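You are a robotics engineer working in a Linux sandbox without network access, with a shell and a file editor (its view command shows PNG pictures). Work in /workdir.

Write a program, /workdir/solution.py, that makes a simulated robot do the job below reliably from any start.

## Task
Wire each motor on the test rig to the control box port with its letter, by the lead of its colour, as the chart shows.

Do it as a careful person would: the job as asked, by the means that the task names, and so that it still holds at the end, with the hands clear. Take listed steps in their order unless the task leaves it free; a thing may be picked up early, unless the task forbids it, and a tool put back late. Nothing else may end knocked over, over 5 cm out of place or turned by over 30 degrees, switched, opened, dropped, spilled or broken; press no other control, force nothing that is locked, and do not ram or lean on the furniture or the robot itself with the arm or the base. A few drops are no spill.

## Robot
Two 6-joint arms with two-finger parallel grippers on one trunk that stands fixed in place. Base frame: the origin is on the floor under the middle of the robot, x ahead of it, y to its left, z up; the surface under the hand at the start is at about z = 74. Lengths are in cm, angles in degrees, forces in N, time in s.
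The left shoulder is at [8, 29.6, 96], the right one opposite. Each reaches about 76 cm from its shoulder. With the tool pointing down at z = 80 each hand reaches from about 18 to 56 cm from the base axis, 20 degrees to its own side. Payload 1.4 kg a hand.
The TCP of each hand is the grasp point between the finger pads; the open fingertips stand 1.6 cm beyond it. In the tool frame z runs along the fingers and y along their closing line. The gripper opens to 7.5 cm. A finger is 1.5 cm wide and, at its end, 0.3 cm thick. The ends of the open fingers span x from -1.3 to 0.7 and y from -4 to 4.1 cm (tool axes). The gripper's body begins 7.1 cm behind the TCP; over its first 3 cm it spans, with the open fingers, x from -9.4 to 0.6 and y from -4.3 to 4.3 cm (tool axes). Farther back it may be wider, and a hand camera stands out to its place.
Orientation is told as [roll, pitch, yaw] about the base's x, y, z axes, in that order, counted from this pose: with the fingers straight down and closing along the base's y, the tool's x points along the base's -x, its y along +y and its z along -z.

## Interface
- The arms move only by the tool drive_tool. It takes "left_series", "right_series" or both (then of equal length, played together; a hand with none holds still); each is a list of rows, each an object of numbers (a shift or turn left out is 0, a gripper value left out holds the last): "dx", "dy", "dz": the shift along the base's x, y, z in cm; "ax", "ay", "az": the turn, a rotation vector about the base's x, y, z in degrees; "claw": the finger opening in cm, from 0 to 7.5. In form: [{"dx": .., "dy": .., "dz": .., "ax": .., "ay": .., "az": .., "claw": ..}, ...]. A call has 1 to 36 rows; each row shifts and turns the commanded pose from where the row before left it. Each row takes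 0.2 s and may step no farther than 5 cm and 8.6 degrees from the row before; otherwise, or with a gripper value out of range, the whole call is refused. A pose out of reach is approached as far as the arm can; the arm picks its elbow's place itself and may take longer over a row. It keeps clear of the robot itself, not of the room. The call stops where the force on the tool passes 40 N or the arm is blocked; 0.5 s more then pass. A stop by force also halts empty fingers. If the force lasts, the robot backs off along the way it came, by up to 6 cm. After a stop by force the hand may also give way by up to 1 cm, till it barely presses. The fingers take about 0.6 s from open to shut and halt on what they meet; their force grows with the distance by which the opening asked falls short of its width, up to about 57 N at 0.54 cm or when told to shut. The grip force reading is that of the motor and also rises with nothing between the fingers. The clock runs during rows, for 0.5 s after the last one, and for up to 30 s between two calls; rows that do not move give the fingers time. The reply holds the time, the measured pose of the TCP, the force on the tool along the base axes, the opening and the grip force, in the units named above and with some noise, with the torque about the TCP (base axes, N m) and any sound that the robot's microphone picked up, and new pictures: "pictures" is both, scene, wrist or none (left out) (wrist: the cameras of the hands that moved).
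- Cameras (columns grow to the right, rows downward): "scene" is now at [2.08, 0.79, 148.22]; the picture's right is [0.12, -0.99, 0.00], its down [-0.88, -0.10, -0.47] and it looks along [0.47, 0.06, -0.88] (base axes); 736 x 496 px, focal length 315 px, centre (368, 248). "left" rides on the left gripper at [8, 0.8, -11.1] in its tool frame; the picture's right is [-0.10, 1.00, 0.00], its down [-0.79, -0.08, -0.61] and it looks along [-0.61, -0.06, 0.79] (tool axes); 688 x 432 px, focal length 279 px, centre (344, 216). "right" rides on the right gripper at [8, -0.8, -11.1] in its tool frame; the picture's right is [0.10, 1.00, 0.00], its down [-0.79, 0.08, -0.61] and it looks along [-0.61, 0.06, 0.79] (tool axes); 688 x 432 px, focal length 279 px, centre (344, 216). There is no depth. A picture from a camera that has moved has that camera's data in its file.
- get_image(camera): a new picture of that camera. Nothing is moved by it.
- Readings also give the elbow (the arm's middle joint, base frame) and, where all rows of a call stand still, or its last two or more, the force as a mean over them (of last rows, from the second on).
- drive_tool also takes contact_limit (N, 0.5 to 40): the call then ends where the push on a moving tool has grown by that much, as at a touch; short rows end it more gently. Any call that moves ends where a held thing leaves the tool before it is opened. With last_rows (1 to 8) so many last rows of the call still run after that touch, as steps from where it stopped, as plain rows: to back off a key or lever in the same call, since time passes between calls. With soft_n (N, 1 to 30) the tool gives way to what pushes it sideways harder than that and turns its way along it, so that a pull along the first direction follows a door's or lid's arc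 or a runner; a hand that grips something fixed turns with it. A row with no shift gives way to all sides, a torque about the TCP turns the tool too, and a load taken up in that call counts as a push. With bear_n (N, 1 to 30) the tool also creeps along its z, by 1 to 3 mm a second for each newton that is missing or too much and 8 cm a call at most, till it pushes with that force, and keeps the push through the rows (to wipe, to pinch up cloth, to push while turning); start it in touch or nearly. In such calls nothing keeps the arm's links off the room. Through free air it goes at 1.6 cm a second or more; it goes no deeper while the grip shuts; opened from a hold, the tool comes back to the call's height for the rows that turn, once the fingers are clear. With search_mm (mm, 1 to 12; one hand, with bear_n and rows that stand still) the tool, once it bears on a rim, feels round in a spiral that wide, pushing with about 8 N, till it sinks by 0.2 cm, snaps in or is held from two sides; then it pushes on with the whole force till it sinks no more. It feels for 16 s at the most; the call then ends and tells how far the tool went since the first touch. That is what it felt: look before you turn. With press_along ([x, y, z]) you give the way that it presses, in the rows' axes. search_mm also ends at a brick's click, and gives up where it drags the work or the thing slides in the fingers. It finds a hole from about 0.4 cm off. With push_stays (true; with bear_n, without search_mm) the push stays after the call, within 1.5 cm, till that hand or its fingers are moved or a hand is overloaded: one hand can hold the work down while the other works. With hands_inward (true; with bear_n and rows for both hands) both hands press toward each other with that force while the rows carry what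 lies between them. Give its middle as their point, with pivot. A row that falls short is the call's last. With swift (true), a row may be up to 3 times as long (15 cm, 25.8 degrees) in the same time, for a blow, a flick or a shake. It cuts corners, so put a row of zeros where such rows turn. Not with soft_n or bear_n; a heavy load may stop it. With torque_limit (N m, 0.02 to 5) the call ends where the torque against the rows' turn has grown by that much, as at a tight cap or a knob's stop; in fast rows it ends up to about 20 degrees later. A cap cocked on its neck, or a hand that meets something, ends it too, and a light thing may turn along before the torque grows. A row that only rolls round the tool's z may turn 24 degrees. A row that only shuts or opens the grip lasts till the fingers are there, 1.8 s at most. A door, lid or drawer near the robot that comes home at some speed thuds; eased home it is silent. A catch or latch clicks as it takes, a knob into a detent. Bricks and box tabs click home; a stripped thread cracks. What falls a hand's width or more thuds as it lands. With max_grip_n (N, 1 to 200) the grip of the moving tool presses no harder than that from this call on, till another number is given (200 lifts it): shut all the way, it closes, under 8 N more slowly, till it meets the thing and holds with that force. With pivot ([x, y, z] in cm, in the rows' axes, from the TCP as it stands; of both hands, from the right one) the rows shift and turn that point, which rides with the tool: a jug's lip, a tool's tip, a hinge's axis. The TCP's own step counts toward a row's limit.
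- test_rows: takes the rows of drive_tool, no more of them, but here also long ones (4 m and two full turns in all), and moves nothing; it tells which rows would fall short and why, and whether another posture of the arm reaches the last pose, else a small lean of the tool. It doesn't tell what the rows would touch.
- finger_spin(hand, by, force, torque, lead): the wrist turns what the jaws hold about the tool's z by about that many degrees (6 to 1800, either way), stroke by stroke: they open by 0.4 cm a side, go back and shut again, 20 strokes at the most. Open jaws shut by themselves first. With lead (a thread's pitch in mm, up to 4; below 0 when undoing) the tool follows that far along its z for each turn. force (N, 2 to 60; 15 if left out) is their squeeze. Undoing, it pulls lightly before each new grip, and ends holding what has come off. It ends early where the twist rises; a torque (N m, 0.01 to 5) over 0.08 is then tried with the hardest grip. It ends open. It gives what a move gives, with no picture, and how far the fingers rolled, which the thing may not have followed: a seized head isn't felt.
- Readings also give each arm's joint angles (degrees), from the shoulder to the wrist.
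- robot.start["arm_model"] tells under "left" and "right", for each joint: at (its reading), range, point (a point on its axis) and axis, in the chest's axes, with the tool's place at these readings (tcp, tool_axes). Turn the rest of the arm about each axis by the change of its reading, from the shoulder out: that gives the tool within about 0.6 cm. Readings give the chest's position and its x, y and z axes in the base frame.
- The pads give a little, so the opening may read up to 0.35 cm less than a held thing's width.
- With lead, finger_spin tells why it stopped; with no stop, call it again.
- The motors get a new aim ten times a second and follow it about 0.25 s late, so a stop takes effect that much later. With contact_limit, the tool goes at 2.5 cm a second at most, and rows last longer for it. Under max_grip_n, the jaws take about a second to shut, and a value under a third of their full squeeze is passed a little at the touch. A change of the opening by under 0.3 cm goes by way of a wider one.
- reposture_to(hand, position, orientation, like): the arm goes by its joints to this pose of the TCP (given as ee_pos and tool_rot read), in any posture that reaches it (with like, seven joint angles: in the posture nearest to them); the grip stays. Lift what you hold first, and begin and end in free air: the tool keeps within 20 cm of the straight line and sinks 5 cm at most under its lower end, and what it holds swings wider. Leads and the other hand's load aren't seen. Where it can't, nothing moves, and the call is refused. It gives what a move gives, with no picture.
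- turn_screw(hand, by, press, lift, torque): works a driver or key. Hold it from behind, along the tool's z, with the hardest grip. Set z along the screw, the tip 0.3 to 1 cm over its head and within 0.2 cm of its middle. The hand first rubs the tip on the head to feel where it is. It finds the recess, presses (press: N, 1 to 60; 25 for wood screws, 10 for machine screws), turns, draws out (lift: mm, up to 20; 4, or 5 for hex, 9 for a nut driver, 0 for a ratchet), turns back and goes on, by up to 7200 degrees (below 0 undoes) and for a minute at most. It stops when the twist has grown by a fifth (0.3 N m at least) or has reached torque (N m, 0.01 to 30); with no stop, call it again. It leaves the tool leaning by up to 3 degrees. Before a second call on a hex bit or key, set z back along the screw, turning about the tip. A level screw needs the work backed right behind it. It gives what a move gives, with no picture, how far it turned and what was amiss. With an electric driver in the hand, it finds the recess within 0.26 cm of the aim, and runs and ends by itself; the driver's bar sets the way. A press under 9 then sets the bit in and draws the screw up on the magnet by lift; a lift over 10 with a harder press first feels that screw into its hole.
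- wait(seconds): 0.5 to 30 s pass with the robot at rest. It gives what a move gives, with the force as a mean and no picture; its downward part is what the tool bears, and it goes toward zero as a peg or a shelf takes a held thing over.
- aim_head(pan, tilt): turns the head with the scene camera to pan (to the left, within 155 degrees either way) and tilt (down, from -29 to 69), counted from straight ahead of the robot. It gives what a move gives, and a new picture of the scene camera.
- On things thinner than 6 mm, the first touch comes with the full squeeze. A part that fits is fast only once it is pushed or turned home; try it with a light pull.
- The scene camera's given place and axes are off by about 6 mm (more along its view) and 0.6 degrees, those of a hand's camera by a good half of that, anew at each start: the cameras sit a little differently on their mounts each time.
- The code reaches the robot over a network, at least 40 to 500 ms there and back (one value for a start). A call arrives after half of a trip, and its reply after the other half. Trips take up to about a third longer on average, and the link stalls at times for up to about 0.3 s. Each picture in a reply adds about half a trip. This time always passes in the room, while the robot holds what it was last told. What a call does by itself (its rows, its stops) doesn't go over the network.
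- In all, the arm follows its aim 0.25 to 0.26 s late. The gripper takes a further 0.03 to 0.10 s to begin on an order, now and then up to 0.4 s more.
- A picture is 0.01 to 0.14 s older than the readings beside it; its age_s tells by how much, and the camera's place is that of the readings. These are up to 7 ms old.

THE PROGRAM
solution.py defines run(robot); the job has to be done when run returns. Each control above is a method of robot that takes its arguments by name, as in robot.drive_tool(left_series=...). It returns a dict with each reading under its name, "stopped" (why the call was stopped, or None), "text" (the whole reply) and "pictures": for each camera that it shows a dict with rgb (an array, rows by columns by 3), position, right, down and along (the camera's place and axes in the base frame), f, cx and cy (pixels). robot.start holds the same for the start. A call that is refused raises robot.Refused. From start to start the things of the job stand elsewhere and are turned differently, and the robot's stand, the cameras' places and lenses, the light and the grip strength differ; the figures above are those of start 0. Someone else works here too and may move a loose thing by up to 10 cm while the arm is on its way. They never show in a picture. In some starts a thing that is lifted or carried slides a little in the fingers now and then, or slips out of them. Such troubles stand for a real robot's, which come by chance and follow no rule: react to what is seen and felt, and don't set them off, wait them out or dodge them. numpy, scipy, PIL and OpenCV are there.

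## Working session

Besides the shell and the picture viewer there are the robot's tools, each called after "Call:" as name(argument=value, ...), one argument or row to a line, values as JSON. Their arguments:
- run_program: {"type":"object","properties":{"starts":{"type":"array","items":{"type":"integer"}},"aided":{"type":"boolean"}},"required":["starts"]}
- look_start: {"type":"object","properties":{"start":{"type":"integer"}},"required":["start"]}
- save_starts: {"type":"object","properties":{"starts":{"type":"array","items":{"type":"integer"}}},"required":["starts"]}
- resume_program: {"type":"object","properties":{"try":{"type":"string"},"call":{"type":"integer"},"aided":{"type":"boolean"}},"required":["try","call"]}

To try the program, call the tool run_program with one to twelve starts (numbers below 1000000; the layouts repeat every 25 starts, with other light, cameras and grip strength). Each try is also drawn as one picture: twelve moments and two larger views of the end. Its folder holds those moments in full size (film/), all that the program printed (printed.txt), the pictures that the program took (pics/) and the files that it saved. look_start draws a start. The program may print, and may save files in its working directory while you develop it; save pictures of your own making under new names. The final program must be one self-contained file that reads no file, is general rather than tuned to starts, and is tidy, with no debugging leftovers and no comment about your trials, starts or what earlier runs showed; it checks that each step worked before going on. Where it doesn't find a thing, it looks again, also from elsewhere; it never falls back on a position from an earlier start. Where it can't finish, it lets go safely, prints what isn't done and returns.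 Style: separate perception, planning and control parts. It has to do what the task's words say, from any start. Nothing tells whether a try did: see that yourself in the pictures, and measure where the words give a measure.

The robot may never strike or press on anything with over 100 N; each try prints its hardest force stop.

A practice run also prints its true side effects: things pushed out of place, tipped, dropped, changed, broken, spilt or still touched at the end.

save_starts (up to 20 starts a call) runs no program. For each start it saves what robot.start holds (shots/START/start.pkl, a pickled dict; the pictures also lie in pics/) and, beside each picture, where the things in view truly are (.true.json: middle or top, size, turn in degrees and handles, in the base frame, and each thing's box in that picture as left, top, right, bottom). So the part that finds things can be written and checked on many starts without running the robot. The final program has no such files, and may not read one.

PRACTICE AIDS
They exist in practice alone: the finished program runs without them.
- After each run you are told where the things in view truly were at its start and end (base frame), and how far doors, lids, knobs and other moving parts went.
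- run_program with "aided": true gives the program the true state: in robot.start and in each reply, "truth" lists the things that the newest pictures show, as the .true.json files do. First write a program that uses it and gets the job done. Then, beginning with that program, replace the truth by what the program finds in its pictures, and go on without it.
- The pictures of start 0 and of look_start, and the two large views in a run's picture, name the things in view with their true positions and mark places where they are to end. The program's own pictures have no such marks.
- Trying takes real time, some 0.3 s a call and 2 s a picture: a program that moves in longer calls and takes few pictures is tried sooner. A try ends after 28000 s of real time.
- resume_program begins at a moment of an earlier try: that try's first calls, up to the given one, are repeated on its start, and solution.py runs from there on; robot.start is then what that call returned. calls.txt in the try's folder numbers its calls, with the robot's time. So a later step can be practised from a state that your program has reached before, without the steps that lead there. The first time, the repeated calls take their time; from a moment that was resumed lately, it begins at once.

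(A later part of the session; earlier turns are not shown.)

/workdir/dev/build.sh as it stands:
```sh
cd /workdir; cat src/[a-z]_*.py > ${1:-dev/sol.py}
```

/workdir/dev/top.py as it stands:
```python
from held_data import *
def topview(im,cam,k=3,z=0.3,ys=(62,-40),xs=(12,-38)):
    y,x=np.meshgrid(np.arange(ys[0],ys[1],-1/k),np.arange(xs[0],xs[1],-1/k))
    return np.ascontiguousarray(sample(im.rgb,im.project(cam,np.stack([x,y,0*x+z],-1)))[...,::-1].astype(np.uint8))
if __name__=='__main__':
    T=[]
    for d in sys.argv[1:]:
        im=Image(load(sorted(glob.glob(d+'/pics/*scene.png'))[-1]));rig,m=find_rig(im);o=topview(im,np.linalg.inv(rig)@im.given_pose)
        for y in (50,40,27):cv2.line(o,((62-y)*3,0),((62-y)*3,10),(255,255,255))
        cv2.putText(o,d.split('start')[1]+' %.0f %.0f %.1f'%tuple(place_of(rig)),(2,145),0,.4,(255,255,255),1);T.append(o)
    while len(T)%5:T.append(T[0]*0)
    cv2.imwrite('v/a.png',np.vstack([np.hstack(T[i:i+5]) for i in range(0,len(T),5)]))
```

```bash
cd /workdir && cat src/c_planning.py
```

```text
# ======================================================================================
# Planning
# ======================================================================================

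class Kinematics:
    """One arm's joints, in the rig's frame."""

    STIFFNESS = np.array([80.0, 80.0, 80.0, 10.0, 10.0, 10.0])      # of the joints, N m a radian

    def __init__(self, model, chest):
        self.used = [i for i, axis in enumerate(model["axis"]) if length(np.array(axis)) > 0.5]
        self.home = np.array(model["at"])[self.used]
        self.limits = np.array(model["range"])[self.used].T
        self.points = carry(chest, np.array(model["point"])[self.used])
        axes = np.array(model["axis"])[self.used] @ chest[:3, :3].T
        self.axes = axes / length(axes)[:, None]
        tool = frame(model["tcp"])
        tool[:3, :3] = Rotation.from_matrix(np.array(model["tool_axes"]).T).as_matrix()
        self.tool = chest @ tool
        upper, fore = np.diff(self.points[1:4], axis=0)
        bend = np.degrees(np.arccos(upper @ fore / length(upper) / length(fore)))
        self.limits[0, 2] = max(self.limits[0, 2], self.home[2] - bend + 15)        # the elbow stays a little bent

    def forward(self, joints):
        """The tool's pose and its Jacobian (cm and degrees for each degree)."""
        pose, axes, points = np.broadcast_to(np.eye(4), joints.shape[:-1] + (4, 4)), [], []
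        for i, (axis, point) in enumerate(zip(self.axes, self.points)):
            axes.append(pose[..., :3, :3] @ axis)
            points.append(carry(pose, [point])[..., 0, :])
            pose = pose @ frame(point, (joints[..., i, None] - self.home[i]) * axis) @ frame(-point)
        pose, axes, points = pose @ self.tool, np.stack(axes, -2), np.stack(points, -2)
        levers = np.radians(np.cross(axes, place_of(pose)[..., None, :] - points))
        return pose, np.swapaxes(np.concatenate([levers, axes], -1), -1, -2)

    def inverse(self, poses, joints=None):
        """Joint angles for poses, and by how many degrees they stay off their limits (below 0: out of reach)."""
        joints = np.broadcast_to(self.home if joints is None else joints, poses.shape[:-2] + (6,))
        weight = np.array([1, 1, 1, 0.3, 0.3, 0.3])
        for _ in range(30):
            reached, jacobian = self.forward(joints)
            error, jacobian = step_between(reached, poses) * weight, jacobian * weight[:, None]
            if length(error).max() < 0.01:
                break
            across = np.swapaxes(jacobian, -1, -2)
            change = np.linalg.solve(across @ jacobian + 3e-4 * np.eye(6), across @ error[..., None])[..., 0]
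            joints = np.clip(joints + change / np.maximum(1, abs(change).max(-1, keepdims=True) / 20), *self.limits)
        room = np.minimum(joints - self.limits[0], self.limits[1] - joints).min(-1)
        return joints, np.where(length(error) < 0.1, room, -1)

    def sag(self, joints, force, point):
        """By how far the aim must lead the tool for the soft joints to push with this force at a point."""
        pose, jacobian = self.forward(joints)
        wrench = np.r_[force, np.radians(np.cross(point - place_of(pose), force))]
        torque = np.degrees(jacobian.T @ wrench) / 100
        return step_between(pose, self.forward(joints + np.degrees(torque / self.STIFFNESS))[0])


def make_grip(tilt, heading=0):
    """The tool in the plug's frame: fingertips beside the body, leaning toward the tongue by `tilt`."""
    grip = frame((0.1 - 2.25 * np.sin(np.radians(tilt + 2)), 0, 1.2), -tilt * Y)
    grip[:3, :3] = grip[:3, :3] @ FINGERS_DOWN
    return frame(turn=heading * Z) @ grip


def aloft(x, y, z, yaw=0, pitch=0):
    """Pose of a plug in the air, with its tongue raised by `pitch`."""
    return frame((x, y, z), yaw * Z) @ frame(turn=-pitch * Y)


GRIP = make_grip(30)        # the only one with which the hand clears the rig at a slot
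GRIPS = {"usual": GRIP, "steep": make_grip(8), "leaning back": make_grip(-15),
         "reversed": make_grip(25, 180), "steep and reversed": make_grip(0, 180)}
HOVER = np.array([-1.2, 0, 3.0])        # of the tool over its grasp, in level axes that turn with it
HAND_POINTS = np.vstack([corners((-9.4, -4.5, 0.7), (-5, 0, 5), (-6.5, -11)), corners((5, 10.5), (-3.5, 3.5), (-8.5, -14)),
                         finger_points(3.4, 1), finger_points(3.4, -1)])
LONGEST_SPAN, EASY_SPAN, SEATED_SPAN, LEAST_GAP = 23.0, 17.0, 27.0, 4.5     # between a lead's plugs
WAITING_Y, LANE_WIDTH = max(MOTOR_Y) + 3, 10.0
HANGING = 44.0              # a lead that is held this high by one plug hangs free

# Where a plug may be laid. The crosswise spots are for turning one round that points backward.
SPOTS = lying(*np.array([*product((-7, -10, -13), np.arange(-25.5, 48, 1.5), (0, -25, 25)),
                         *product([-12], np.arange(-24, 44, 1.5), (-80, 80))], float).T)

# Routes on which a hanging lead comes down in its natural U: the lower plug lands, then the hand backs off sideways.
LAYOUTS = np.array([[aloft(x, y + side * across, z, -side * yaw, pitch) for x, across, z, yaw, pitch in (
    (-8, 1, HANGING, 10, 40), (-8.5, 5, 35, 10, 35), (-9.5, 11, 26, 10, 25), (-9.5, 15, 16, 6, 10), (-8, 15, 7, 0, 0),
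    (-7, 13, PLUG_HALF[2], 0, 0))] for side in (1, -1) for y in np.arange(-26, 47, 2.0) if -26 <= y + 13 * side <= 47])


def heading_of(tools):
    """The yaw of the way that the hand's camera faces."""
    return yaw_of(tools @ frame(turn=90 * Z)) - 90


def hover_over(grasp):
    return shifted(grasp, carry(frame(turn=np.multiply.outer(heading_of(grasp), Z)), [HOVER])[..., 0, :])


def clear_of_rig(tools):
    points = carry(tools, HAND_POINTS)
    x, y, z = np.moveaxis(points, -1, 0)
    height = np.select([x > 9, x > 1.3, x > -0.2, x > -0.8], [22, DISC_TOP + 0.6, BOX_TOP + 0.3, BOARD_TOP + 0.2], -1)
    return ~((abs(y) < BOARD_HALF + 1) & (z < height)).any(-1)


def gap_at_slot(held, y):
    """How far the fingers will stay off the top edge of the socket at y when the plug that they hold is home."""
    x, _, z = carry(seat_pose(y) @ np.linalg.inv(held), FINGER[4:6]).T
    return -np.interp(BOX_TOP if abs(y) < BOX_HALF else BLOCK_TOP, z, x)


def in_a_slot(plug):
    return abs(plug[2, 3] - SLOT_Z) < 0.6 and plug[0, 3] > -TONGUE_TIP - 0.3 and abs(plug[1, 3]) < BOARD_HALF


def past_lane(plugs, lane):
    """How far plugs lie to the left of a lane's edge, which slants as a seated cable does."""
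    return plugs[:, 1, 3] - lane - 0.5 * np.clip(plugs[:, 0, 3] + 7, -6, 0)


@dataclass
class Lead:
    colour: str
    slots: tuple                # the y of its left and right slot
    seated: list                # whether a plug is home in each
    loose: tuple = ()           # poses of its other plugs, from left to right
    cable: np.ndarray = None    # places that it covers

    @property
    def done(self):
        return all(self.seated)

    @property
    def homed(self):
        return [seat_pose(y) for y, seated in zip(self.slots, self.seated) if seated]

    @property
    def plugs(self):
        return sorted([*self.loose, *self.homed], key=lambda plug: -plug[1, 3])

    @property
    def found(self):
        return len(self.plugs) == 2

    @property
    def y(self):
        return np.mean([plug[1, 3] for plug in self.loose] or self.slots)

    @property
    def looped(self):
        """Whether the cable crosses itself, so that the plugs have changed sides."""
        return self.found and bend_of(self.plugs[0], self.cable) < -120 and bend_of(self.plugs[1], self.cable) > 120

    def side_of(self, plug):
        """1 for the plug at the left end of the lead's U, -1 for the other."""
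        bend = bend_of(plug, self.cable)
        return np.sign(bend if abs(bend) > 80 else -carry(np.linalg.inv(plug), [(*self.cable.mean(0), 0)])[0, 1])

    def reaches_into(self, other):
        if len(other.cable) < 3:
            return False
        loop = cv2.convexHull(other.cable.astype(np.float32))
        return sum(cv2.pointPolygonTest(loop, tuple(place), True) > 1.5 for place in self.cable) >= 5


@dataclass
class Move:
    colour: str
    side: str           # the arm
    plug: np.ndarray    # where the plug is
    grip: np.ndarray    # the tool in the plug's frame, once it is held
    skew: float         # by how far the fingers turn the plug as they shut
    spot: np.ndarray    # where the plug is to be laid; with a slot, only if it doesn't go in
    slot: object = None     # 0 or 1 where the plug is to go into the lead's left or right slot
    route: tuple = ()   # poses of the plug on its way, where the whole lead is to be lifted
    failed: bool = False


class Planner:
    """Chooses the next move of a plug.

    A lead that lies under another would hook it on its way, and a cable that is drawn past loose plugs
    sweeps them along. So the leads for the right half of the rig first go and wait beyond its left end.
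    Then each lead in turn is walked to its slots, over nothing but leads that are already in.
    A lead that is caught, looped or out of reach is lifted clear by one plug and laid out afresh."""

    def __init__(self, arms, leads):
        self.arms, self.leads = arms, leads
        self.ways = list(product(arms, GRIPS))
        self.reach_costs = {}
        self.moves = []
        self.beneath = set()        # pairs of colours of which the first may lie under the second
        self.cables = {}            # as they lay before the last move
        self.way_is_clear = False

    # ------------------------------------------------------------------------ costs

    def reach_cost(self, way, plugs, margin):
        """What it costs to have a plug in these poses with an arm and a grip; infinite where it can't be."""
        side, grip = way
        tools = plugs @ GRIPS[grip]
        cost = np.full(plugs.shape[:-2], np.inf)
        worth = clear_of_rig(tools) & (np.cos(np.radians(heading_of(tools))) > -0.65) \
            & (self.arms[side].gap_to_body(hover_over(tools)) > 0.5 + margin / 20)
        if worth.any():
            room = self.arms[side].room_at(tools[worth])
            cost[worth] = np.where(room > margin, 0.3 * ramp(room, margin + 15, margin), np.inf)
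        return cost

    def kept_cost(self, way, plugs, margin):
        """The reach cost for a constant set of poses."""
        key = way, id(plugs)
        if key not in self.reach_costs:
            self.reach_costs[key] = self.reach_cost(way, plugs, margin)
        return self.reach_costs[key]

    def pick_cost(self, way, lead, plug):
        """The cost of taking a plug where it is, and the best skew of the grip."""
        skews = np.array([0] if in_a_slot(plug) else [0, -12, 12, -25, 25])
        cost = self.reach_cost(way, nudged(plug, np.outer(skews, np.r_[0, 0, 0, Z])), margin=3) + (skews / 30) ** 2
        for move in self.moves:
            if move.colour == lead.colour and length(place_of(move.plug) - place_of(plug)) < 2.5:
                same = move.side == way[0] and move.grip is GRIPS[way[1]]
                cost = cost + (1 if move.failed else 0.3) * (0.3 + same * (0.3 + 0.3 * (skews == move.skew)))
        foreign = np.vstack([other.cable for other in self.leads if other is not lead])
        x, y, _ = carry(np.linalg.inv(plug), np.c_[foreign, 0 * foreign[:, 0]]).T
        covered = ramp(((abs(x + 0.5) < 1.7) & (abs(y) < 1.4)).sum(), 1, 6)
        return cost.min() + 0.4 * (way[1] != "usual") + 2 * covered, skews[cost.argmin()]

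    def clutter(self, lead):
        """For each spot, the cost of what lies near it or between it and the lead."""
        cost = 0.15 * (yaw_of(SPOTS) / 25) ** 2 + 0.01 * abs(SPOTS[:, 0, 3] + 9)
        footprint = carry(SPOTS, np.outer((-2.2, -0.8, 0.6, 1.8), X))[..., None, :2]
        for other in self.leads:
            if other is lead:
                continue
            if len(other.cable):
                cost = cost + 1.5 * ramp(length(footprint - other.cable[::3]).min((1, 2)), 2.6, 0.8)
            for plug in other.loose:
                gap = length(footprint - carry(plug, np.outer((-1.2, 0.2, 1.6), X))[:, :2]).min((1, 2))
                beyond = (SPOTS[:, 1, 3] - plug[1, 3]) * np.sign(other.y - lead.y)
                cost = cost + np.where(gap < 2.6, np.inf, 0.6 * ramp(gap, 4.5, 2.6)) + 0.6 * ramp(beyond, -4, 0)
        return cost

    @staticmethod
    def strains(nodes):
        """For each end, the cost of its arriving at each of its nodes with the other end at each of that one's."""
        apart = place_of(nodes[0])[:, None, :2] - place_of(nodes[1])[None, :, :2]
        span, longest = length(apart), np.full(apart.shape[:2], LONGEST_SPAN)
        longest[-1, :] = longest[:, -1] = LONGEST_SPAN + 1
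        cramp = 6 * (apart[..., 1] < LEAST_GAP - 1) + 0.4 * ramp(apart[..., 1], LEAST_GAP + 1.5, LEAST_GAP - 1) \
            + np.where(span < LEAST_GAP, np.inf, 0)
        beside_loose = cramp + np.where(span > longest, 4 + 0.5 * (span - longest), 0.4 * ramp(span, EASY_SPAN, LONGEST_SPAN))
        beside_seated = cramp + np.where(span > SEATED_SPAN, np.inf, ramp(span, EASY_SPAN, SEATED_SPAN))
        left, right = beside_loose.copy(), beside_loose.T.copy()
        left[:, -1], right[:, -1] = beside_seated[:, -1], beside_seated[-1, :]
        return left, right

    # ------------------------------------------------------------------------ kinds of move

    def walk(self, lead, lane):
        """The first of the cheapest series of moves that seats a lead, or takes it to the left of a lane's edge.

        Each end goes from where it lies (node 0) over spots, and at last to its slot (the last node)."""
        if not lead.found:
            return None
        ends = [None if seated else lead.loose[0] for seated in lead.seated] if any(lead.seated) else lead.loose
        clutter = self.clutter(lead)
        nodes, take, put, skews = [], [{}, {}], [{}, {}], {}
        for end, (plug, y) in enumerate(zip(ends, lead.slots)):
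            seat = seat_pose(y)[None]
            nodes.append(seat if plug is None else np.concatenate([plug[None], SPOTS, seat]))
            for way in self.ways if plug is not None else ():
                first, skews[end, way] = self.pick_cost(way, lead, plug)
                usual = way[1] == "usual"
                if usual or np.isfinite(first):
                    spots = self.kept_cost(way, SPOTS, margin=15)
                    home = self.arms[way[0]].seating_cost(y) if usual and lane is None else np.inf
                    take[end][way] = np.r_[first, spots + (0 if usual else np.inf), np.inf]
                    put[end][way] = 1 + np.r_[np.inf, spots + clutter, home]

        arrival = self.strains(nodes)
        to_go = np.full(arrival[0].shape, np.inf)
        if lane is None:
            to_go[-1, -1] = 0
        else:
            past = [past_lane(poses, lane) for poses in nodes]
            to_go = np.add.outer(*(np.where(room >= 0, 0.02 * room, np.inf) for room in past))
        best = (np.inf,)
        for _ in range(6):
            for end, table in enumerate((to_go, to_go.T)):
                for way in take[end]:
                    onward = table + arrival[end] + put[end][way][:, None]
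                    np.minimum(table, take[end][way][:, None] + onward.min(0), out=table)
                    if take[end][way][0] + onward[:, 0].min() < best[0]:
                        best = (take[end][way][0] + onward[:, 0].min(), end, way, onward[:, 0].argmin())
        DBG('plan', lead.colour, lane, round(best[0], 2))  # DBG
        if np.isinf(best[0]):
            return None
        _, end, way, node = best
        slot = end if node == len(nodes[end]) - 1 else None
        if slot is not None:
            away = length(place_of(nodes[end]) - place_of(nodes[end][-1]))
            node = (put[end][way] + arrival[end][:, 0] + 0.1 * away)[:-1].argmin()
        return Move(lead.colour, way[0], ends[end], GRIPS[way[1]], skews[end, way], nodes[end][node], slot)

    def lifts(self, lead, aim):
        """Costs and moves that lift a whole lead clear by one plug and lay it out afresh, near y = aim."""
        first, last = LAYOUTS[:, [0, -1], 1, 3].T
        crowd = 0.03 * abs((first + last) / 2 - aim)
        for other in self.leads:
            if other is not lead and len(other.cable):
                inside = ramp(abs(other.cable[:, 1] - (0.45 * first + 0.55 * last)[:, None]), 12, 8).mean(1)
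                crowd = crowd + (0.3 if other.done else 5) * inside
        for plug in lead.homed or lead.loose:
            aside = np.array([0, 5, -5, 10, -10, 16, -16])
            rises = np.array([[aloft(-13, y - shift / 2, 22, 0, 20), aloft(-13, y, HANGING, 0, 45)]
                              for shift, y in zip(aside, lead.cable[:, 1].mean() + aside)])
            for way in product(self.arms, ("usual", "steep")):
                pick, skew = self.pick_cost(way, lead, plug)
                if np.isfinite(pick):
                    rise = self.reach_cost(way, rises, margin=5).sum(1) + 0.02 * abs(aside)
                    layout = self.kept_cost(way, LAYOUTS, margin=5).mean(1) + crowd + 3 * ((last - first) * lead.side_of(plug) < 0)
                    *route, spot = *rises[rise.argmin()], *LAYOUTS[layout.argmin()]
                    yield pick + rise.min() + layout.min(), Move(lead.colour, way[0], plug, GRIPS[way[1]], skew, spot, route=route)

    def shifts(self, lead):
        """Costs and moves that merely put a plug where it is easier to take."""
        for way, plug in product(self.ways, lead.loose):
            pick, skew = self.pick_cost(way, lead, plug)
            if np.isfinite(pick):
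                away = length(place_of(SPOTS) - place_of(plug))
                put = self.kept_cost(way, SPOTS, margin=15) + self.clutter(lead) + 0.1 * abs(away - 8)
                yield pick + put.min(), Move(lead.colour, way[0], plug, GRIPS[way[1]], skew, SPOTS[put.argmin()])

    @staticmethod
    def cheapest(options):
        cost, move = min(options, key=lambda option: option[0], default=(np.inf, None))
        DBG('plan cheapest', round(cost, 2))  # DBG
        return move if np.isfinite(cost) else None

    # ------------------------------------------------------------------------ what comes next

    def note_layers(self):
        """Keeps track of which lead may lie under which. One that was carried onto another lies on top."""
        last = self.moves[-1] if self.moves else None
        for lead, other in combinations(self.leads, 2):
            pairs = {(lead.colour, other.colour), (other.colour, lead.colour)}
            if not (lead.reaches_into(other) or other.reaches_into(lead)):
                self.beneath -= pairs
                continue
            is_new = not pairs & self.beneath
            if is_new:
                self.beneath |= pairs
            for top, under in ((lead, other), (other, lead)):
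                if last and last.colour == top.colour and (is_new or last.route and not last.failed) and self.has_stayed(under):
                    self.beneath = (self.beneath | pairs) - {(top.colour, under.colour)}
        self.cables = {lead.colour: lead.cable for lead in self.leads}
        DBG('plan layers', sorted(a[0] + '<' + b[0] for a, b in self.beneath))  # DBG

    def has_stayed(self, lead):
        before = self.cables[lead.colour]
        return len(before) > 0 and np.median(KDTree(before).query(lead.cable)[0]) < 4

    def agenda(self):
        """The leads that are still to be moved, the most urgent first, each with its lane if it has to wait."""
        left = sorted((lead for lead in self.leads if not lead.done and sum(lead.slots) > 0), key=lambda lead: -lead.y)
        right = sorted((lead for lead in self.leads if not lead.done and sum(lead.slots) < 0), key=lambda lead: lead.y)
        lanes = [(lead, WAITING_Y + LANE_WIDTH * i) for i, lead in enumerate(right)]
        in_the_way = [(lead, lane) for lead, lane in reversed(lanes) if not any(lead.seated)
                      and not (lead.found and (past_lane(np.array(lead.loose), lane) > -1.5).all())]
        self.way_is_clear |= not in_the_way or any(any(lead.seated) for lead in self.leads)
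        started_first = sorted(left + right, key=lambda lead: not any(lead.seated))
        return ([] if self.way_is_clear else in_the_way) + [(lead, None) for lead in started_first]

    def move_for(self, lead, lane):
        failed = [move.failed for move in self.moves if move.colour == lead.colour]
        stuck = failed[::-1][:3 + sum(lead.seated)] == [True] * (3 + sum(lead.seated))
        above = [] if any(lead.seated) else [other for other in self.leads if (lead.colour, other.colour) in self.beneath]
        step = self.walk(lead, lane)
        if step and not (stuck or above or lead.looped and not any(lead.seated)):
            return step
        aim = np.mean(lead.slots) if lane is None else lane + 2
        options = list(self.lifts(lead, aim))
        for other in above:
            if not any(other.seated):
                options += [(cost + 0.8, move) for cost, move in self.lifts(other, lead.y - 18 * np.sign(aim - lead.y))]
        return self.cheapest(options) or step or self.cheapest(self.shifts(lead))

    def next_move(self):
        """The next move, or None where no lead that is still to be wired has one."""
        def setbacks(item):
            return sum(move.failed and move.colour == item[0].colour for move in self.moves) // 8

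        self.note_layers()
        for lead, lane in sorted(self.agenda(), key=setbacks):
            move = self.move_for(lead, lane)
            if move is not None:
                self.moves.append(move)
                return move
        return None
```

```bash
cd /workdir && sed -n 1,290p src/d_control.py
```

```text
# ======================================================================================
# Control
# ======================================================================================

FAST, CARRY, GENTLE = 4.5, 2.0, 0.7         # cm a row
CARRY_HEIGHT, CARRY_X = 5.3, -6.5           # of a plug's middle on its way
HELD_WIDTH, SIDE_WIDTH = (1.3, 1.66), (0.9, 1.25)
RELEASE_WIDTH = 4.2                         # lets a plug swing round between the fingers without wedging
BODY_X = 15.6                               # the front of the robot's own base plate, in the base frame
SIGHT_SLOPE = 0.4                           # the hand's camera sees a held plug's tongue from this steeply above


class Setback(Exception):
    """A move did not go as it should; the hand is to let go and the table be looked at anew."""


def line(start, goal, speed):
    """The poses, one for each row, that lead straight from a start to a goal."""
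    step = step_between(start, goal)
    count = max(1, int(np.ceil(max(length(step[:3]) / speed, length(step[3:]) / min(8, 4 * speed)))))
    return list(nudged(start, np.outer(np.arange(1, count + 1) / count, step)))


class Arm:
    """Moves one hand by its true pose in the rig's frame, which its camera keeps track of.

    The readings are off by a misplacement of the rig and by joint offsets. A Kalman filter learns both."""

    LOCAL_ERROR = np.diag([0.15, 0.15, 0.15, 0.3, 0.5, 0.3]) ** 2

    def __init__(self, robot, side):
        self.robot, self.side, self.sign = robot, side, 1 if side == "left" else -1
        self.base = np.eye(4)       # the base frame in the rig's
        self.kinematics = self.mount = None
        self.offsets = np.zeros(12)
        self.covariance = np.diag([1.2, 1.2, 1.2, 0.1, 0.1, 1.5, 1.0, 0.8, 0.8, 2.5, 2.0, 3.0]) ** 2
        self.residual, self.residual_place = np.zeros(6), np.zeros(3)
        self.located = False        # whether the last look showed the rig
        self.seating_costs = {}
        self.reply = robot.start

    def set_rig(self, rig):
        start = self.robot.start
        chest = frame(start["chest position"])
        chest[:3, :3] = np.array(start["chest axes"]).T
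        self.base = np.linalg.inv(rig)
        self.kinematics = Kinematics(start["arm_model"][self.side], self.base @ chest)

    # ------------------------------------------------------------------------ where the hand is

    @property
    def reading(self):
        pose = frame(self.reply[self.side + "_ee_pos"])
        pose[:3, :3] = Rotation.from_euler("xyz", self.reply[self.side + "_tool_rot"], degrees=True).as_matrix() @ FINGERS_DOWN
        return self.base @ pose

    @property
    def joints(self):
        return np.array(self.reply[self.side + "_joint angles"])[self.kinematics.used]

    @property
    def width(self):
        return self.reply[self.side + "_gripper_width"]

    @property
    def pose(self):
        return nudged(self.reading, self.error_at(self.joints))

    @property
    def camera(self):
        return self.pose @ self.mount

    def sensitivity(self, joints):
        """How the pose's error depends on the filter's offsets."""
        pose, jacobian = self.kinematics.forward(joints)
        of_rig = np.eye(6)
        of_rig[:3, 3:] = np.radians(np.cross(np.eye(3), place_of(pose))).T
        return np.hstack([of_rig, jacobian]), place_of(pose)

    def error_at(self, joints):
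        sensitivity, place = self.sensitivity(joints)
        return sensitivity @ self.offsets + self.residual * np.exp(-(length(place - self.residual_place) / 12) ** 2)

    def reading_for(self, pose):
        reading = nudged(pose, -self.error_at(self.joints))
        return nudged(pose, -self.error_at(self.kinematics.inverse(reading, self.joints)[0]))

    def look(self, plugs=()):
        """Finds the hand's pose from the rig in a picture of its camera, and gives that picture.

        `plugs` are the poses of plugs that cover parts of the rig."""
        picture = (self.reply.get("pictures") or {}).get(self.side)
        image = Image(picture or self.robot.get_image(camera=self.side)["pictures"][self.side])
        if self.mount is None:
            mount, share = calibrate_mount(image, np.linalg.inv(self.reading) @ self.base @ image.given_pose, self.width)
            if share < 0.6:
                raise Setback("the fingers' outline is not clear")
            self.mount = mount
        image = image.without(self.mount, [finger_points(self.width + 0.12, side) for side in (1, -1)] + [HAND_BODY])
        sensitivity, place = self.sensitivity(self.joints)
        spread = sensitivity @ self.covariance @ sensitivity.T + self.LOCAL_ERROR
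        pose, fit = locate_hand(image.without(self.camera, [carry(plug, PLUG_HULL) for plug in plugs]), self.pose, self.mount, spread)
        self.located = fit.matched >= max(30, 0.45 * fit.visible)
        DBG('look', self.side, place_of(pose), step_between(self.pose, pose), fit.matched, fit.visible, 'call', CALLS[0])  # DBG
        if self.located:
            error = step_between(self.reading, pose)
            noise = 2 * np.linalg.inv(fit.information + 0.1 * np.linalg.inv(spread))
            gain = self.covariance @ sensitivity.T @ np.linalg.inv(spread + noise)
            self.offsets = self.offsets + gain @ (error - sensitivity @ self.offsets)
            self.covariance = self.covariance - gain @ sensitivity @ self.covariance + 1e-3 * np.eye(12)
            self.residual, self.residual_place = error - sensitivity @ self.offsets, place
        REC(self.side, self.pose, self.mount, self.width)  # DBG
        return image

    # ------------------------------------------------------------------------ what it can reach

    def rough_readings(self, poses):
        return np.linalg.inv(frame(self.offsets[:3], self.offsets[3:6])) @ poses

    def room_at(self, poses):
        """By how many degrees the joints stay off their limits at these true poses."""
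        joints, room = self.kinematics.inverse(self.rough_readings(poses))
        low, high = self.kinematics.limits
        return np.minimum(room, np.minimum(joints - self.offsets[6:] - low, high - joints + self.offsets[6:]).min(-1))

    def gap_to_body(self, poses):
        return carry(np.linalg.inv(self.base) @ self.rough_readings(poses), HAND_POINTS)[..., 0].min(-1) - BODY_X

    def can_reach(self, pose):
        return self.room_at(pose) > 0 and self.gap_to_body(pose) > 0 and clear_of_rig(pose)

    def seating_cost(self, y):
        if y not in self.seating_costs:
            room = self.room_at(seat_pose(y) @ GRIP)
            self.seating_costs[y] = 1.5 * ramp(room, 25, 2) if room > 2 else np.inf
        return self.seating_costs[y]

    # ------------------------------------------------------------------------ moving

    def drive(self, path, claw=None, picture=False):
        """Shifts the arm's aim by the steps between the poses of a path. Tells whether all of them ran."""
        steps = step_between(np.array(path[:-1]), np.array(path[1:])).reshape(-1, 2, 3) @ self.base[:3, :3]
        rows = [dict(zip(("dx", "dy", "dz", "ax", "ay", "az"), map(float, step.ravel()))) for step in steps]
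        if claw is not None:
            rows[0]["claw"] = float(claw)
        while rows:
            batch, rows = rows[:36], rows[36:]
            pictures = "wrist" if picture and not rows else "none"
            try:
                self.reply = self.robot.drive_tool(**{self.side + "_series": batch}, pictures=pictures)
            except self.robot.Refused as refusal:
                raise Setback(f"a move was refused ({refusal})") from refusal
            if self.reply["stopped"]:
                DBG('stopped', self.reply["stopped"][:60], self.reply[self.side + '_force'], place_of(self.pose) if self.kinematics else '', 'call', CALLS[0])  # DBG
                return False
        return True

    def follow(self, legs, claw=None, picture=False, rest=0):
        """Moves along straight legs, each a reading and a speed. Tells whether the hand got there."""
        path = [self.reading]
        for reading, speed in legs:
            path += line(path[-1], reading, speed)
        ran = self.drive(path + path[-1:] * rest, claw, picture)
        lag = step_between(self.reading, path[-1])
        if length(lag[:3]) >= 1.0 or length(lag[3:]) >= 5: DBG('lag', lag, [l[:150] for l in self.reply['text'].split('\n') if 'reach' in l], 'call', CALLS[0])  # DBG
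        return ran and length(lag[:3]) < 2.5 and length(lag[3:]) < 9

    def go(self, *legs, **options):
        """Moves along straight legs, each a true pose and a speed."""
        if not self.follow([(self.reading_for(pose), speed) for pose, speed in legs], **options):
            raise Setback(f"the {self.side} arm fell short")

    def settle(self, goal, tolerance, tries):
        """Works the hand toward a pose against the joints' friction. Gives the shift that is left."""
        for _ in range(tries):
            error = step_between(self.pose, goal)
            if (abs(error[:3]) < tolerance).all():
                break
            if not self.follow([(nudged(self.reading, 0.8 * error), GENTLE)], rest=1):
                raise Setback(f"the {self.side} arm is held up")
        return step_between(self.pose, goal)[:3]

    def set_claw(self, width, picture=False):
        self.drive([self.reading] * 2, claw=width, picture=picture)

    def park(self):
        """Takes the hand up and aside, out of the scene camera's view of the table."""
        aside = frame((24, 57, 100), 25 * Z) if self.side == "left" else frame((24, -47, 100))
        goal = self.base @ aside @ frame(turn=160 * Y)
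        for forward in (0, 2, 4):
            legs, reading = [], self.reading
            if reading[2, 3] < 12 and self.kinematics:
                ahead = forward - 2 * ramp(self.pose[0, 3], -7, -4)
                legs = [(shifted(reading, (ahead, 0, 2.5)), 1.2), (shifted(reading, (ahead, 0, 8)), FAST)]
            if self.follow(legs + [(goal, FAST)]):
                return True
        return False


class Hand:
    """What one arm does with a plug."""

    def __init__(self, arm, leads):
        self.arm, self.leads = arm, leads
        self.colour = self.held = None      # of the plug in the fingers; its pose in the tool's frame

    def look(self):
        homed = [plug for lead in self.leads for plug in lead.homed]
        return self.arm.look(homed + ([] if self.held is None else [self.plug]))

    def calibrate(self):
        """Lets the camera find the open fingers and the rig."""
        arm = self.arm
        middle = -arm.base[1, 3]
        for x, y, z in ((-13, 8, 13), (-12, 13, 11), (-14, 4, 15)):
            y = arm.sign * max(y, -arm.sign * middle - 3)
            try:
                arm.go((frame((x, y, z)) @ GRIP, FAST), claw=7.5, picture=True, rest=1)
                arm.look()
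            except Setback:
                continue
            if arm.located:
                break
        arm.park()

    def close_in(self, move, opening):
        """Brings the open hand over the move's plug, and gives the pose from which to grasp it."""
        arm, plug = self.arm, move.plug

        def grasp_of(plug):
            return (plug if in_a_slot(plug) else lying(plug[0, 3], plug[1, 3], yaw_of(plug) + move.skew)) @ move.grip

        hover = hover_over(grasp_of(plug))
        arm.go((shifted(hover, 5 * Z), FAST), (hover, CARRY), claw=opening, picture=True, rest=1)
        for _ in range(3):
            image = self.look()
            if in_a_slot(plug):
                break
            found = find_plug_near(image, arm.camera, move.colour, plug, within=3.0)
            if found is None:
                raise Setback(f"the {move.colour} plug is not where it was")
            change = step_between(grasp_of(plug), grasp_of(found[0]))
            plug, on_side = found
            DBG('plug', place_of(plug), round(yaw_of(plug)), on_side, change)  # DBG
            if not arm.can_reach(grasp_of(plug)):
                raise Setback(f"the {move.colour} plug can't be reached this way")
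            if length(change[:3]) < 1.5 and abs(change[5]) < 15:
                break
            arm.go((hover_over(grasp_of(plug)), CARRY), picture=True, rest=1)
        return grasp_of(plug)

    def take(self, move, opening):
        """Grasps the move's plug and tells whether it lay on its side."""
        arm, grasp = self.arm, self.close_in(move, opening)
        arm.go((shifted(grasp, 1.6 * Z), 1.2), (grasp, GENTLE), rest=1)
        left = arm.settle(grasp, np.array([0.2, 0.25, 0.2]), tries=2)
        DBG('down', left)  # DBG
        if left[2] < -0.7:
            raise Setback("the fingers rest on something")
        arm.set_claw(0, picture=move.slot is not None)
        DBG('width', arm.width)  # DBG
        self.colour = move.colour
        self.held = np.linalg.inv(move.grip)
        self.held[[0, 2], 3] = (np.linalg.inv(arm.pose) @ grasp @ self.held)[[0, 2], 3]
        if SIDE_WIDTH[0] < arm.width < SIDE_WIDTH[1]:
            return True
        self.check_grip()
        if move.slot is not None:
            self.see_held(self.look(), (0.25, 0.05, 0.07, 0.7, 1, 1))
        if in_a_slot(move.plug):
            self.draw_back()
        return False

    def draw_back(self):
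        """Draws the plug straight back from a slot. Tells whether it came."""
        self.arm.follow([(shifted(self.arm.reading, -3 * X), GENTLE)], rest=1)
        return not in_a_slot(self.plug)

    def check_grip(self):
        if not HELD_WIDTH[0] < self.arm.width < HELD_WIDTH[1]:
            raise Setback(f"the fingers don't hold the {self.colour} plug")

    def see_held(self, image, spread):
        held = find_held_plug(image, self.arm.mount, self.colour, self.held, spread)
        if held is None:
            raise Setback(f"the {self.colour} plug is not seen in the fingers")
        self.held = held

    def tool_for(self, plug):
        return plug @ np.linalg.inv(self.held)
```

```bash
cd /workdir && sed -n 290,520p src/d_control.py; cat src/e_debug.py; ls dev runs
```

```text
        return plug @ np.linalg.inv(self.held)

    @property
    def plug(self):
        return self.arm.pose @ self.held

    @property
    def tip(self):
        return carry(self.plug, [TONGUE_TIP * X])[0]

    def way_to(self, goal):
        """Legs that lift the plug and carry it over other leads to above a goal."""
        legs = []
        for plug in (self.plug, goal):
            above = plug.copy()
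            above[2, 3] = CARRY_HEIGHT
            if abs(plug[1, 3]) < BOARD_HALF + 3:
                above[0, 3] = min(plug[0, 3], CARRY_X)
            legs.append((self.tool_for(above), CARRY if legs else 1.2))
        return legs

    def lay_down(self, spot):
        arm = self.arm
        arm.go(*self.way_to(spot), (self.tool_for(shifted(spot, 1.2 * Z)), 1.2), (self.tool_for(spot), GENTLE), rest=1)
        arm.settle(self.tool_for(spot), np.array([1.5, 1.5, 0.3]), tries=1)
        self.let_go()

    def lay_out(self, route, spot):
        """Lifts the whole lead and lays it down anew."""
        arm = self.arm
        legs = [(self.tool_for(plug), 2.5) for plug in route]
        arm.go(self.way_to(spot)[0], *legs[:2], rest=5)
        arm.go(legs[2], rest=8)
        arm.go(*legs[3:])
        self.lay_down(spot)

    def roll_flat(self, direction):
        """Tips a plug that lies on its side over onto a broad face."""
        arm, plug = self.arm, self.plug
        for roll in (50 * direction, -50 * direction):
            tipped = shifted(plug, 0.55 * Z) @ frame(turn=roll * X)
            if arm.can_reach(self.tool_for(tipped)):
                arm.go((self.tool_for(shifted(plug, 1.3 * Z)), GENTLE), (self.tool_for(shifted(tipped, 0.9 * Z)), CARRY),
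                       (self.tool_for(tipped), GENTLE), rest=1)
                return self.let_go()
        raise Setback("the plug can't be tipped over here")

    def let_go(self):
        self.arm.set_claw(RELEASE_WIDTH)
        self.colour = self.held = None

    def give_up(self, spot):
        """Lays down what the fingers may hold aloft, and opens them."""
        if self.held is not None and self.arm.width > 0.2 and self.plug[2, 3] > 1.8:
            with suppress(Setback):
                if not in_a_slot(self.plug) or self.draw_back():
                    self.lay_down(spot)
        self.let_go()

    # ------------------------------------------------------------------------ plugging in

    def plug_in(self, y):
        """Seats the held plug in the slot at y and lets go of it.

        The camera tells the way to the tongue better than its distance, so it comes in along the line of sight."""
        arm = self.arm

        def before(gap, offset=(0, 0)):
            return frame((-TONGUE_TIP - gap, y + offset[0], SLOT_Z + SIGHT_SLOPE * gap + offset[1]))

        arm.go(*self.way_to(before(3)), (self.tool_for(before(1.4)), 1.2), picture=True, rest=1)
        for offset in ((0, 0), (0, -0.1), (0, 0.12), (0.12, 0), (-0.12, 0)):
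            self.sight(y, (0.15, 0.05, 0.15, 0.7, 2.5, 1))
            arm.go((self.tool_for(before(0.6, offset)), GENTLE), picture=True, rest=1)
            self.sight(y, (0.08, 0.03, 0.1, 0.5, 1.5, 0.7))
            left = arm.settle(self.tool_for(before(0.3, offset)), np.array([0.15, 0.06, 0.06]), tries=4)
            DBG('aligned', left, 'held', step_between(np.eye(4), GRIP @ self.held))  # DBG
            arm.go((self.tool_for(before(-0.25, offset)), 0.2), rest=1)
            arm.settle(self.tool_for(before(-0.1, offset)), np.array([0.5, 0.13, 0.13]), tries=2)
            if self.push(y):
                return self.let_go()
            if not self.draw_back():
                raise Setback(f"the {self.colour} plug is stuck")
            arm.go((self.tool_for(before(1.4)), GENTLE), picture=True, rest=1)
        raise Setback(f"the {self.colour} plug does not go in")

    def sight(self, y, spread):
        """Measures hand and plug anew before the slot at y."""
        self.check_grip()
        self.see_held(self.look(), spread)
        slip = step_between(np.eye(4), GRIP @ self.held)
        if not self.arm.located:
            raise Setback("the rig is not seen")
        if gap_at_slot(self.held, y) < 0.05 or length(slip[:3]) > 0.9 or abs(slip[4]) > 20:
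            raise Setback(f"the {self.colour} plug has slid in the fingers")

    def push(self, y):
        """Pushes the plug ahead and eases off again, harder each time it has sunk in. Tells whether it clicked."""
        arm = self.arm
        first = self.tip[0]
        DBG('touch', self.tip - (0, y, SLOT_Z))  # DBG
        for force, least in ((7, 0.2), (15, 0.35), (21, 0.45), (26, 0)):
            start, joints = arm.reading, arm.joints
            lever = place_of(arm.kinematics.forward(joints)[0]) + self.tip - place_of(arm.pose)
            ahead = line(start, nudged(shifted(start, 0.3 * X), arm.kinematics.sag(joints, force * X, lever)), 1.0)
            ran = arm.drive([start] + ahead + ahead[-1:] + ahead[::-2] + [start] * 2)
            depth, *astray = self.tip - (0, y, SLOT_Z)
            DBG('push', force, self.tip - (0, y, SLOT_Z), arm.reply.get("heard"), arm.reply[arm.side + "_force"])  # DBG
            if any(sound in str(arm.reply.get("heard")) for sound in ("snap", "click")):
                return True
            if not ran or length(astray) > 0.4 or depth < least and depth - first < 0.7 * least:
                break
        return False


class Job:
    """Looks, plans and acts until all leads are in."""

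    HEAD_AIMS = ((8, 58), (20, 52), (-12, 52), (0, 66))
    MOST_MOVES = 70

    def __init__(self, robot):
        self.robot = robot
        self.arms = {side: Arm(robot, side) for side in ("left", "right")}
        self.leads = []
        self.hands = {side: Hand(arm, self.leads) for side, arm in self.arms.items()}
        self.planner = None
        self.aim = self.rig = None      # of the head; the rig's pose as the scene camera tells it with that aim
        self.rolls = 0

    def overlook(self, aim):
        """A scene picture with the head so aimed and the camera's pose, or None where the rig is not in it."""
        if aim == self.aim:
            image = Image(self.robot.get_image(camera="scene")["pictures"]["scene"])
        else:
            image = Image(self.robot.aim_head(pan=aim[0], tilt=aim[1])["pictures"]["scene"])
            self.rig, match = find_rig(image)
            DBG('rig', place_of(self.rig), match)  # DBG
            self.aim = aim if match > 0.55 else None
        return None if self.aim is None else (image, np.linalg.inv(self.rig) @ image.given_pose)

    def prepare(self):
        for arm in self.arms.values():
            arm.park()
        for view in filter(None, map(self.overlook, self.HEAD_AIMS)):
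            motors = motor_places(*view)
            if len(set(motors.values())) == len(COLOURS):
                break
        else:
            raise Setback("the rig is not found")
        for colour, letter in LETTER_OF.items():
            self.leads.append(Lead(colour, tuple(sorted((motors[colour], PORT_Y[letter]), reverse=True)), [False, False]))
        for side, arm in self.arms.items():
            arm.set_rig(self.rig)
            self.hands[side].calibrate()
        self.planner = Planner({side: arm for side, arm in self.arms.items() if arm.mount is not None}, self.leads)

    def survey(self):
        """Finds all plugs and cables in a new scene picture; where a plug is missed, with the head turned."""
        missed = list(self.leads)
        for image, camera in filter(None, map(self.overlook, self.HEAD_AIMS)):
            REC('scene', camera)  # DBG
            for lead in missed:
                filled = [sits_in_slot(image, camera, lead.colour, y) for y in lead.slots]
                in_slots = [seat_pose(y) for y in np.compress(filled, lead.slots)]
                not_home = [seat_pose(y) for y, there, home in zip(lead.slots, filled, lead.seated) if there and not home]
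                lead.seated = [there and home for there, home in zip(filled, lead.seated)]
                lead.loose = sorted(not_home + find_loose_plugs(image, camera, lead.colour, in_slots), key=lambda plug: -plug[1, 3])
            cables = find_cables(image, camera, {lead.colour: lead.plugs for lead in self.leads})
            for lead in self.leads:
                lead.cable = cables[lead.colour]
            missed = [lead for lead in missed if not lead.found]
            if not missed:
                break
        DBG('survey', *[f"{l.colour[0]}{''.join('01'[int(s)] for s in l.seated)}" + ''.join(f"({p[0, 3]:.0f},{p[1, 3]:.0f},{yaw_of(p):.0f})" for p in l.loose) for l in self.leads], 'call', CALLS[0])  # DBG

    def opening_for(self, plug):
        """How wide the fingers may open beside the other plugs."""
        others = [carry(np.linalg.inv(plug) @ other, corners((-1.2, 0, 1.2), (-0.8, 0.8), [0]))
                  for lead in self.leads for other in lead.plugs if not np.allclose(other, plug)]
        points = np.vstack(others + [9 * Y])
        return float(np.clip(2 * abs(points[abs(points[:, 0]) < 2.0, 1]).min() - 1.4, 2.4, 3.2))

    def carry_out(self, move):
        hand = self.hands[move.side]
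        DBG('MOVE', move.colour, move.side, [k for k, v in GRIPS.items() if v is move.grip][0], place_of(move.plug)[:2], round(yaw_of(move.plug)), move.skew, '->', place_of(move.spot)[:2], round(yaw_of(move.spot)), 'slot', 'lift' if move.route else move.slot)  # DBG
        try:
            if hand.take(move, self.opening_for(move.plug)):
                self.rolls += 1
                move.failed = True
                hand.roll_flat((-1) ** self.rolls)
            elif move.route:
                hand.lay_out(move.route, move.spot)
            elif move.slot is None:
                hand.lay_down(move.spot)
            else:
                lead = next(lead for lead in self.leads if lead.colour == move.colour)
                hand.plug_in(lead.slots[move.slot])
                lead.seated[move.slot] = True
        except Setback as setback:
            print(f"Trying anew: {setback}.")
            DBG('SETBACK', setback, 'call', CALLS[0])  # DBG
            move.failed = True
            hand.give_up(move.spot)
        if not hand.arm.park():
            raise Setback(f"the {move.side} arm is stuck")

    def work(self):
        self.prepare()
        for _ in range(self.MOST_MOVES):
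            self.survey()
            if all(lead.done for lead in self.leads):
                return
            if sum(m.failed for m in self.planner.moves) > 11 or len(self.planner.moves) > 45: break  # DBG
            move = self.planner.next_move()
            if move is None:
                raise Setback("no plug is found within reach")
            self.carry_out(move)
        raise Setback("too many moves")


def run(robot):
    robot = Counted(robot)  # DBG
    job = Job(robot)
    try:
        job.work()
        print("All four motors are wired.")
    except Setback as setback:
        unwired = [lead.colour for lead in job.leads if not lead.done] or COLOURS
        print(f"Not done, as {setback}. Still to be plugged in: {', '.join(unwired)}.")


np.set_printoptions(suppress=True, linewidth=200, precision=2)
CALLS = [0]
def DBG(*a):
    with open('log.txt', 'a') as f: print(*a, file=f)
def REC(*a):
    import pickle
    with open('rec.pkl', 'ab') as f: pickle.dump((CALLS[0],) + a, f)
class Counted:
    def __init__(self, robot): self._robot = robot
    def __getattr__(self, name):
        value = getattr(self._robot, name)
        if name in ('start', 'Refused'): return value
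        def call(**k):
            CALLS[0] += 1
            return value(**k)
        return call
dev:
ba.pkl
ba.py
ba2.pkl
ba2.py
build.sh
cam0.py
col.py
crop.py
edge0.py
ex2.py
ex3.py
exbase.py
fing.py
fing2.py
fv.pkl
held.pkl
held_data.py
kin0.py
lg.py
m1.py
m2.py
mont.py
poses.pkl
recs.py
seq.py
seq2.py
sol.py
sol_010.py
sol_014.py
stiff.py
t1.py
t10.py
t11.py
t12.py
t13.py
t14.py
t15.py
t16.py
t2.py
t3.py
t4.py
t5.py
t6.py
t7.py
t8.py
t9.py
top.py
views.pkl

runs:
002_start1
004_start0
005_start0
006_start0
007_start0
008_start0
009_start1
009_start14
009_start16
009_start2
009_start5
009_start7
010_start0
010_start1
010_start2
010_start5
011_start1
012_start0
013_start10
013_start3
013_start4
013_start6
013_start8
013_start9
014_start0
014_start1
014_start3
014_start8
015_start0
015_start16
015_start22
015_start8
016_start0
016_start25
016_start50
016_start75
```

```bash
cd /workdir && sh dev/build.sh solution.py && sh dev/build.sh && python -c "import solution" && nproc && cat dev/lg.py && cat dev/seq.py
```

```text
2
import sys,re
"""compact log: one line per move"""
for d in sys.argv[1:]:
    print('==',d);out=''
    for l in open(d+'/log.txt'):
        l=re.sub(r'\s+',' ',l).replace('[ ','[').replace(' ]',']').strip();k=l.split()[0]
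        if k=='survey': s=l[7:]
        elif k=='MOVE':
            m=re.match(r'MOVE (\w)\w+ (\w)\w+ ([a-z ]+) \[(\S+) (\S+)\] (\S+) (\S+) -> \[(\S+) (\S+)\] (\S+) slot (\S+)',l).groups()
            out+=f"\n#{s.split()[-1]} {m[0]}{m[1].upper()}{'' if m[2]=='usual' else ' '+m[2]} ({float(m[3]):.0f},{float(m[4]):.0f},{m[5]}){'' if m[6]=='0' else ' sk'+m[6]}>"+(f"({float(m[7]):.0f},{float(m[8]):.0f},{m[9]})" if m[10]=='None' else f"slot{m[10]}" if m[10]!="lift" else f"LIFT({float(m[8]):.0f})")
        elif k=='down':
            if max(abs(float(x)) for x in re.findall(r'-?\d+\.\d*',l))>.3: out+=' '+l
        elif k=='width':
            if not 1.4<float(l.split()[1])<1.6: out+=' '+l
        elif k=='plug':
            if 'True' in l: out+=' onside'
        elif k=='aligned': v=re.findall(r'-?\d+\.\d*',l);out+=f" | al{','.join(v[:3])} h{v[3]},{v[5]},{float(v[7]):.0f}"
        elif k=='touch': out+=' T'+','.join(re.findall(r'-?\d+\.\d*',l))
        elif k=='push': out+=f" P{l.split()[1]}:"+','.join(re.findall(r'-?\d+\.\d*',l)[:3])+(' SNAP' if 'snap' in l else '')
        elif k=='stopped': out+=' STOP('+l[8:].split(':')[-1][:28]+')'
        elif k in('look','held','plan','rig'): pass
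        else: out+=' '+l[:150]
        if k=='SETBACK': out+='\n     before: '+s
    print(out,'\n end:',s)
from recs import *
from top import topview
import re
d=sys.argv[1];lo,hi=(int(a) for a in sys.argv[2:4]) if len(sys.argv)>3 else (0,9999)
k=float(sys.argv[4]) if len(sys.argv)>4 else 3.4;T=[]
for r in recs(d):
    if r[1]=='scene' and lo<=r[0]<=hi:
        p=load(r[2]);im=Image(p);im.rgb=np.clip(im.rgb,0,255)
        o=topview(im,r[3],k=k,ys=(58,-36),xs=(6,-32));cv2.putText(o,str(r[0]),(2,o.shape[0]-4),0,.45,(255,255,255),1);T.append(o)
n=int(1400//T[0].shape[1])
while len(T)%n:T.append(T[0]*0)
cv2.imwrite('v/a.png',np.vstack([np.hstack(T[i:i+n]) for i in range(0,len(T),n)]))
```

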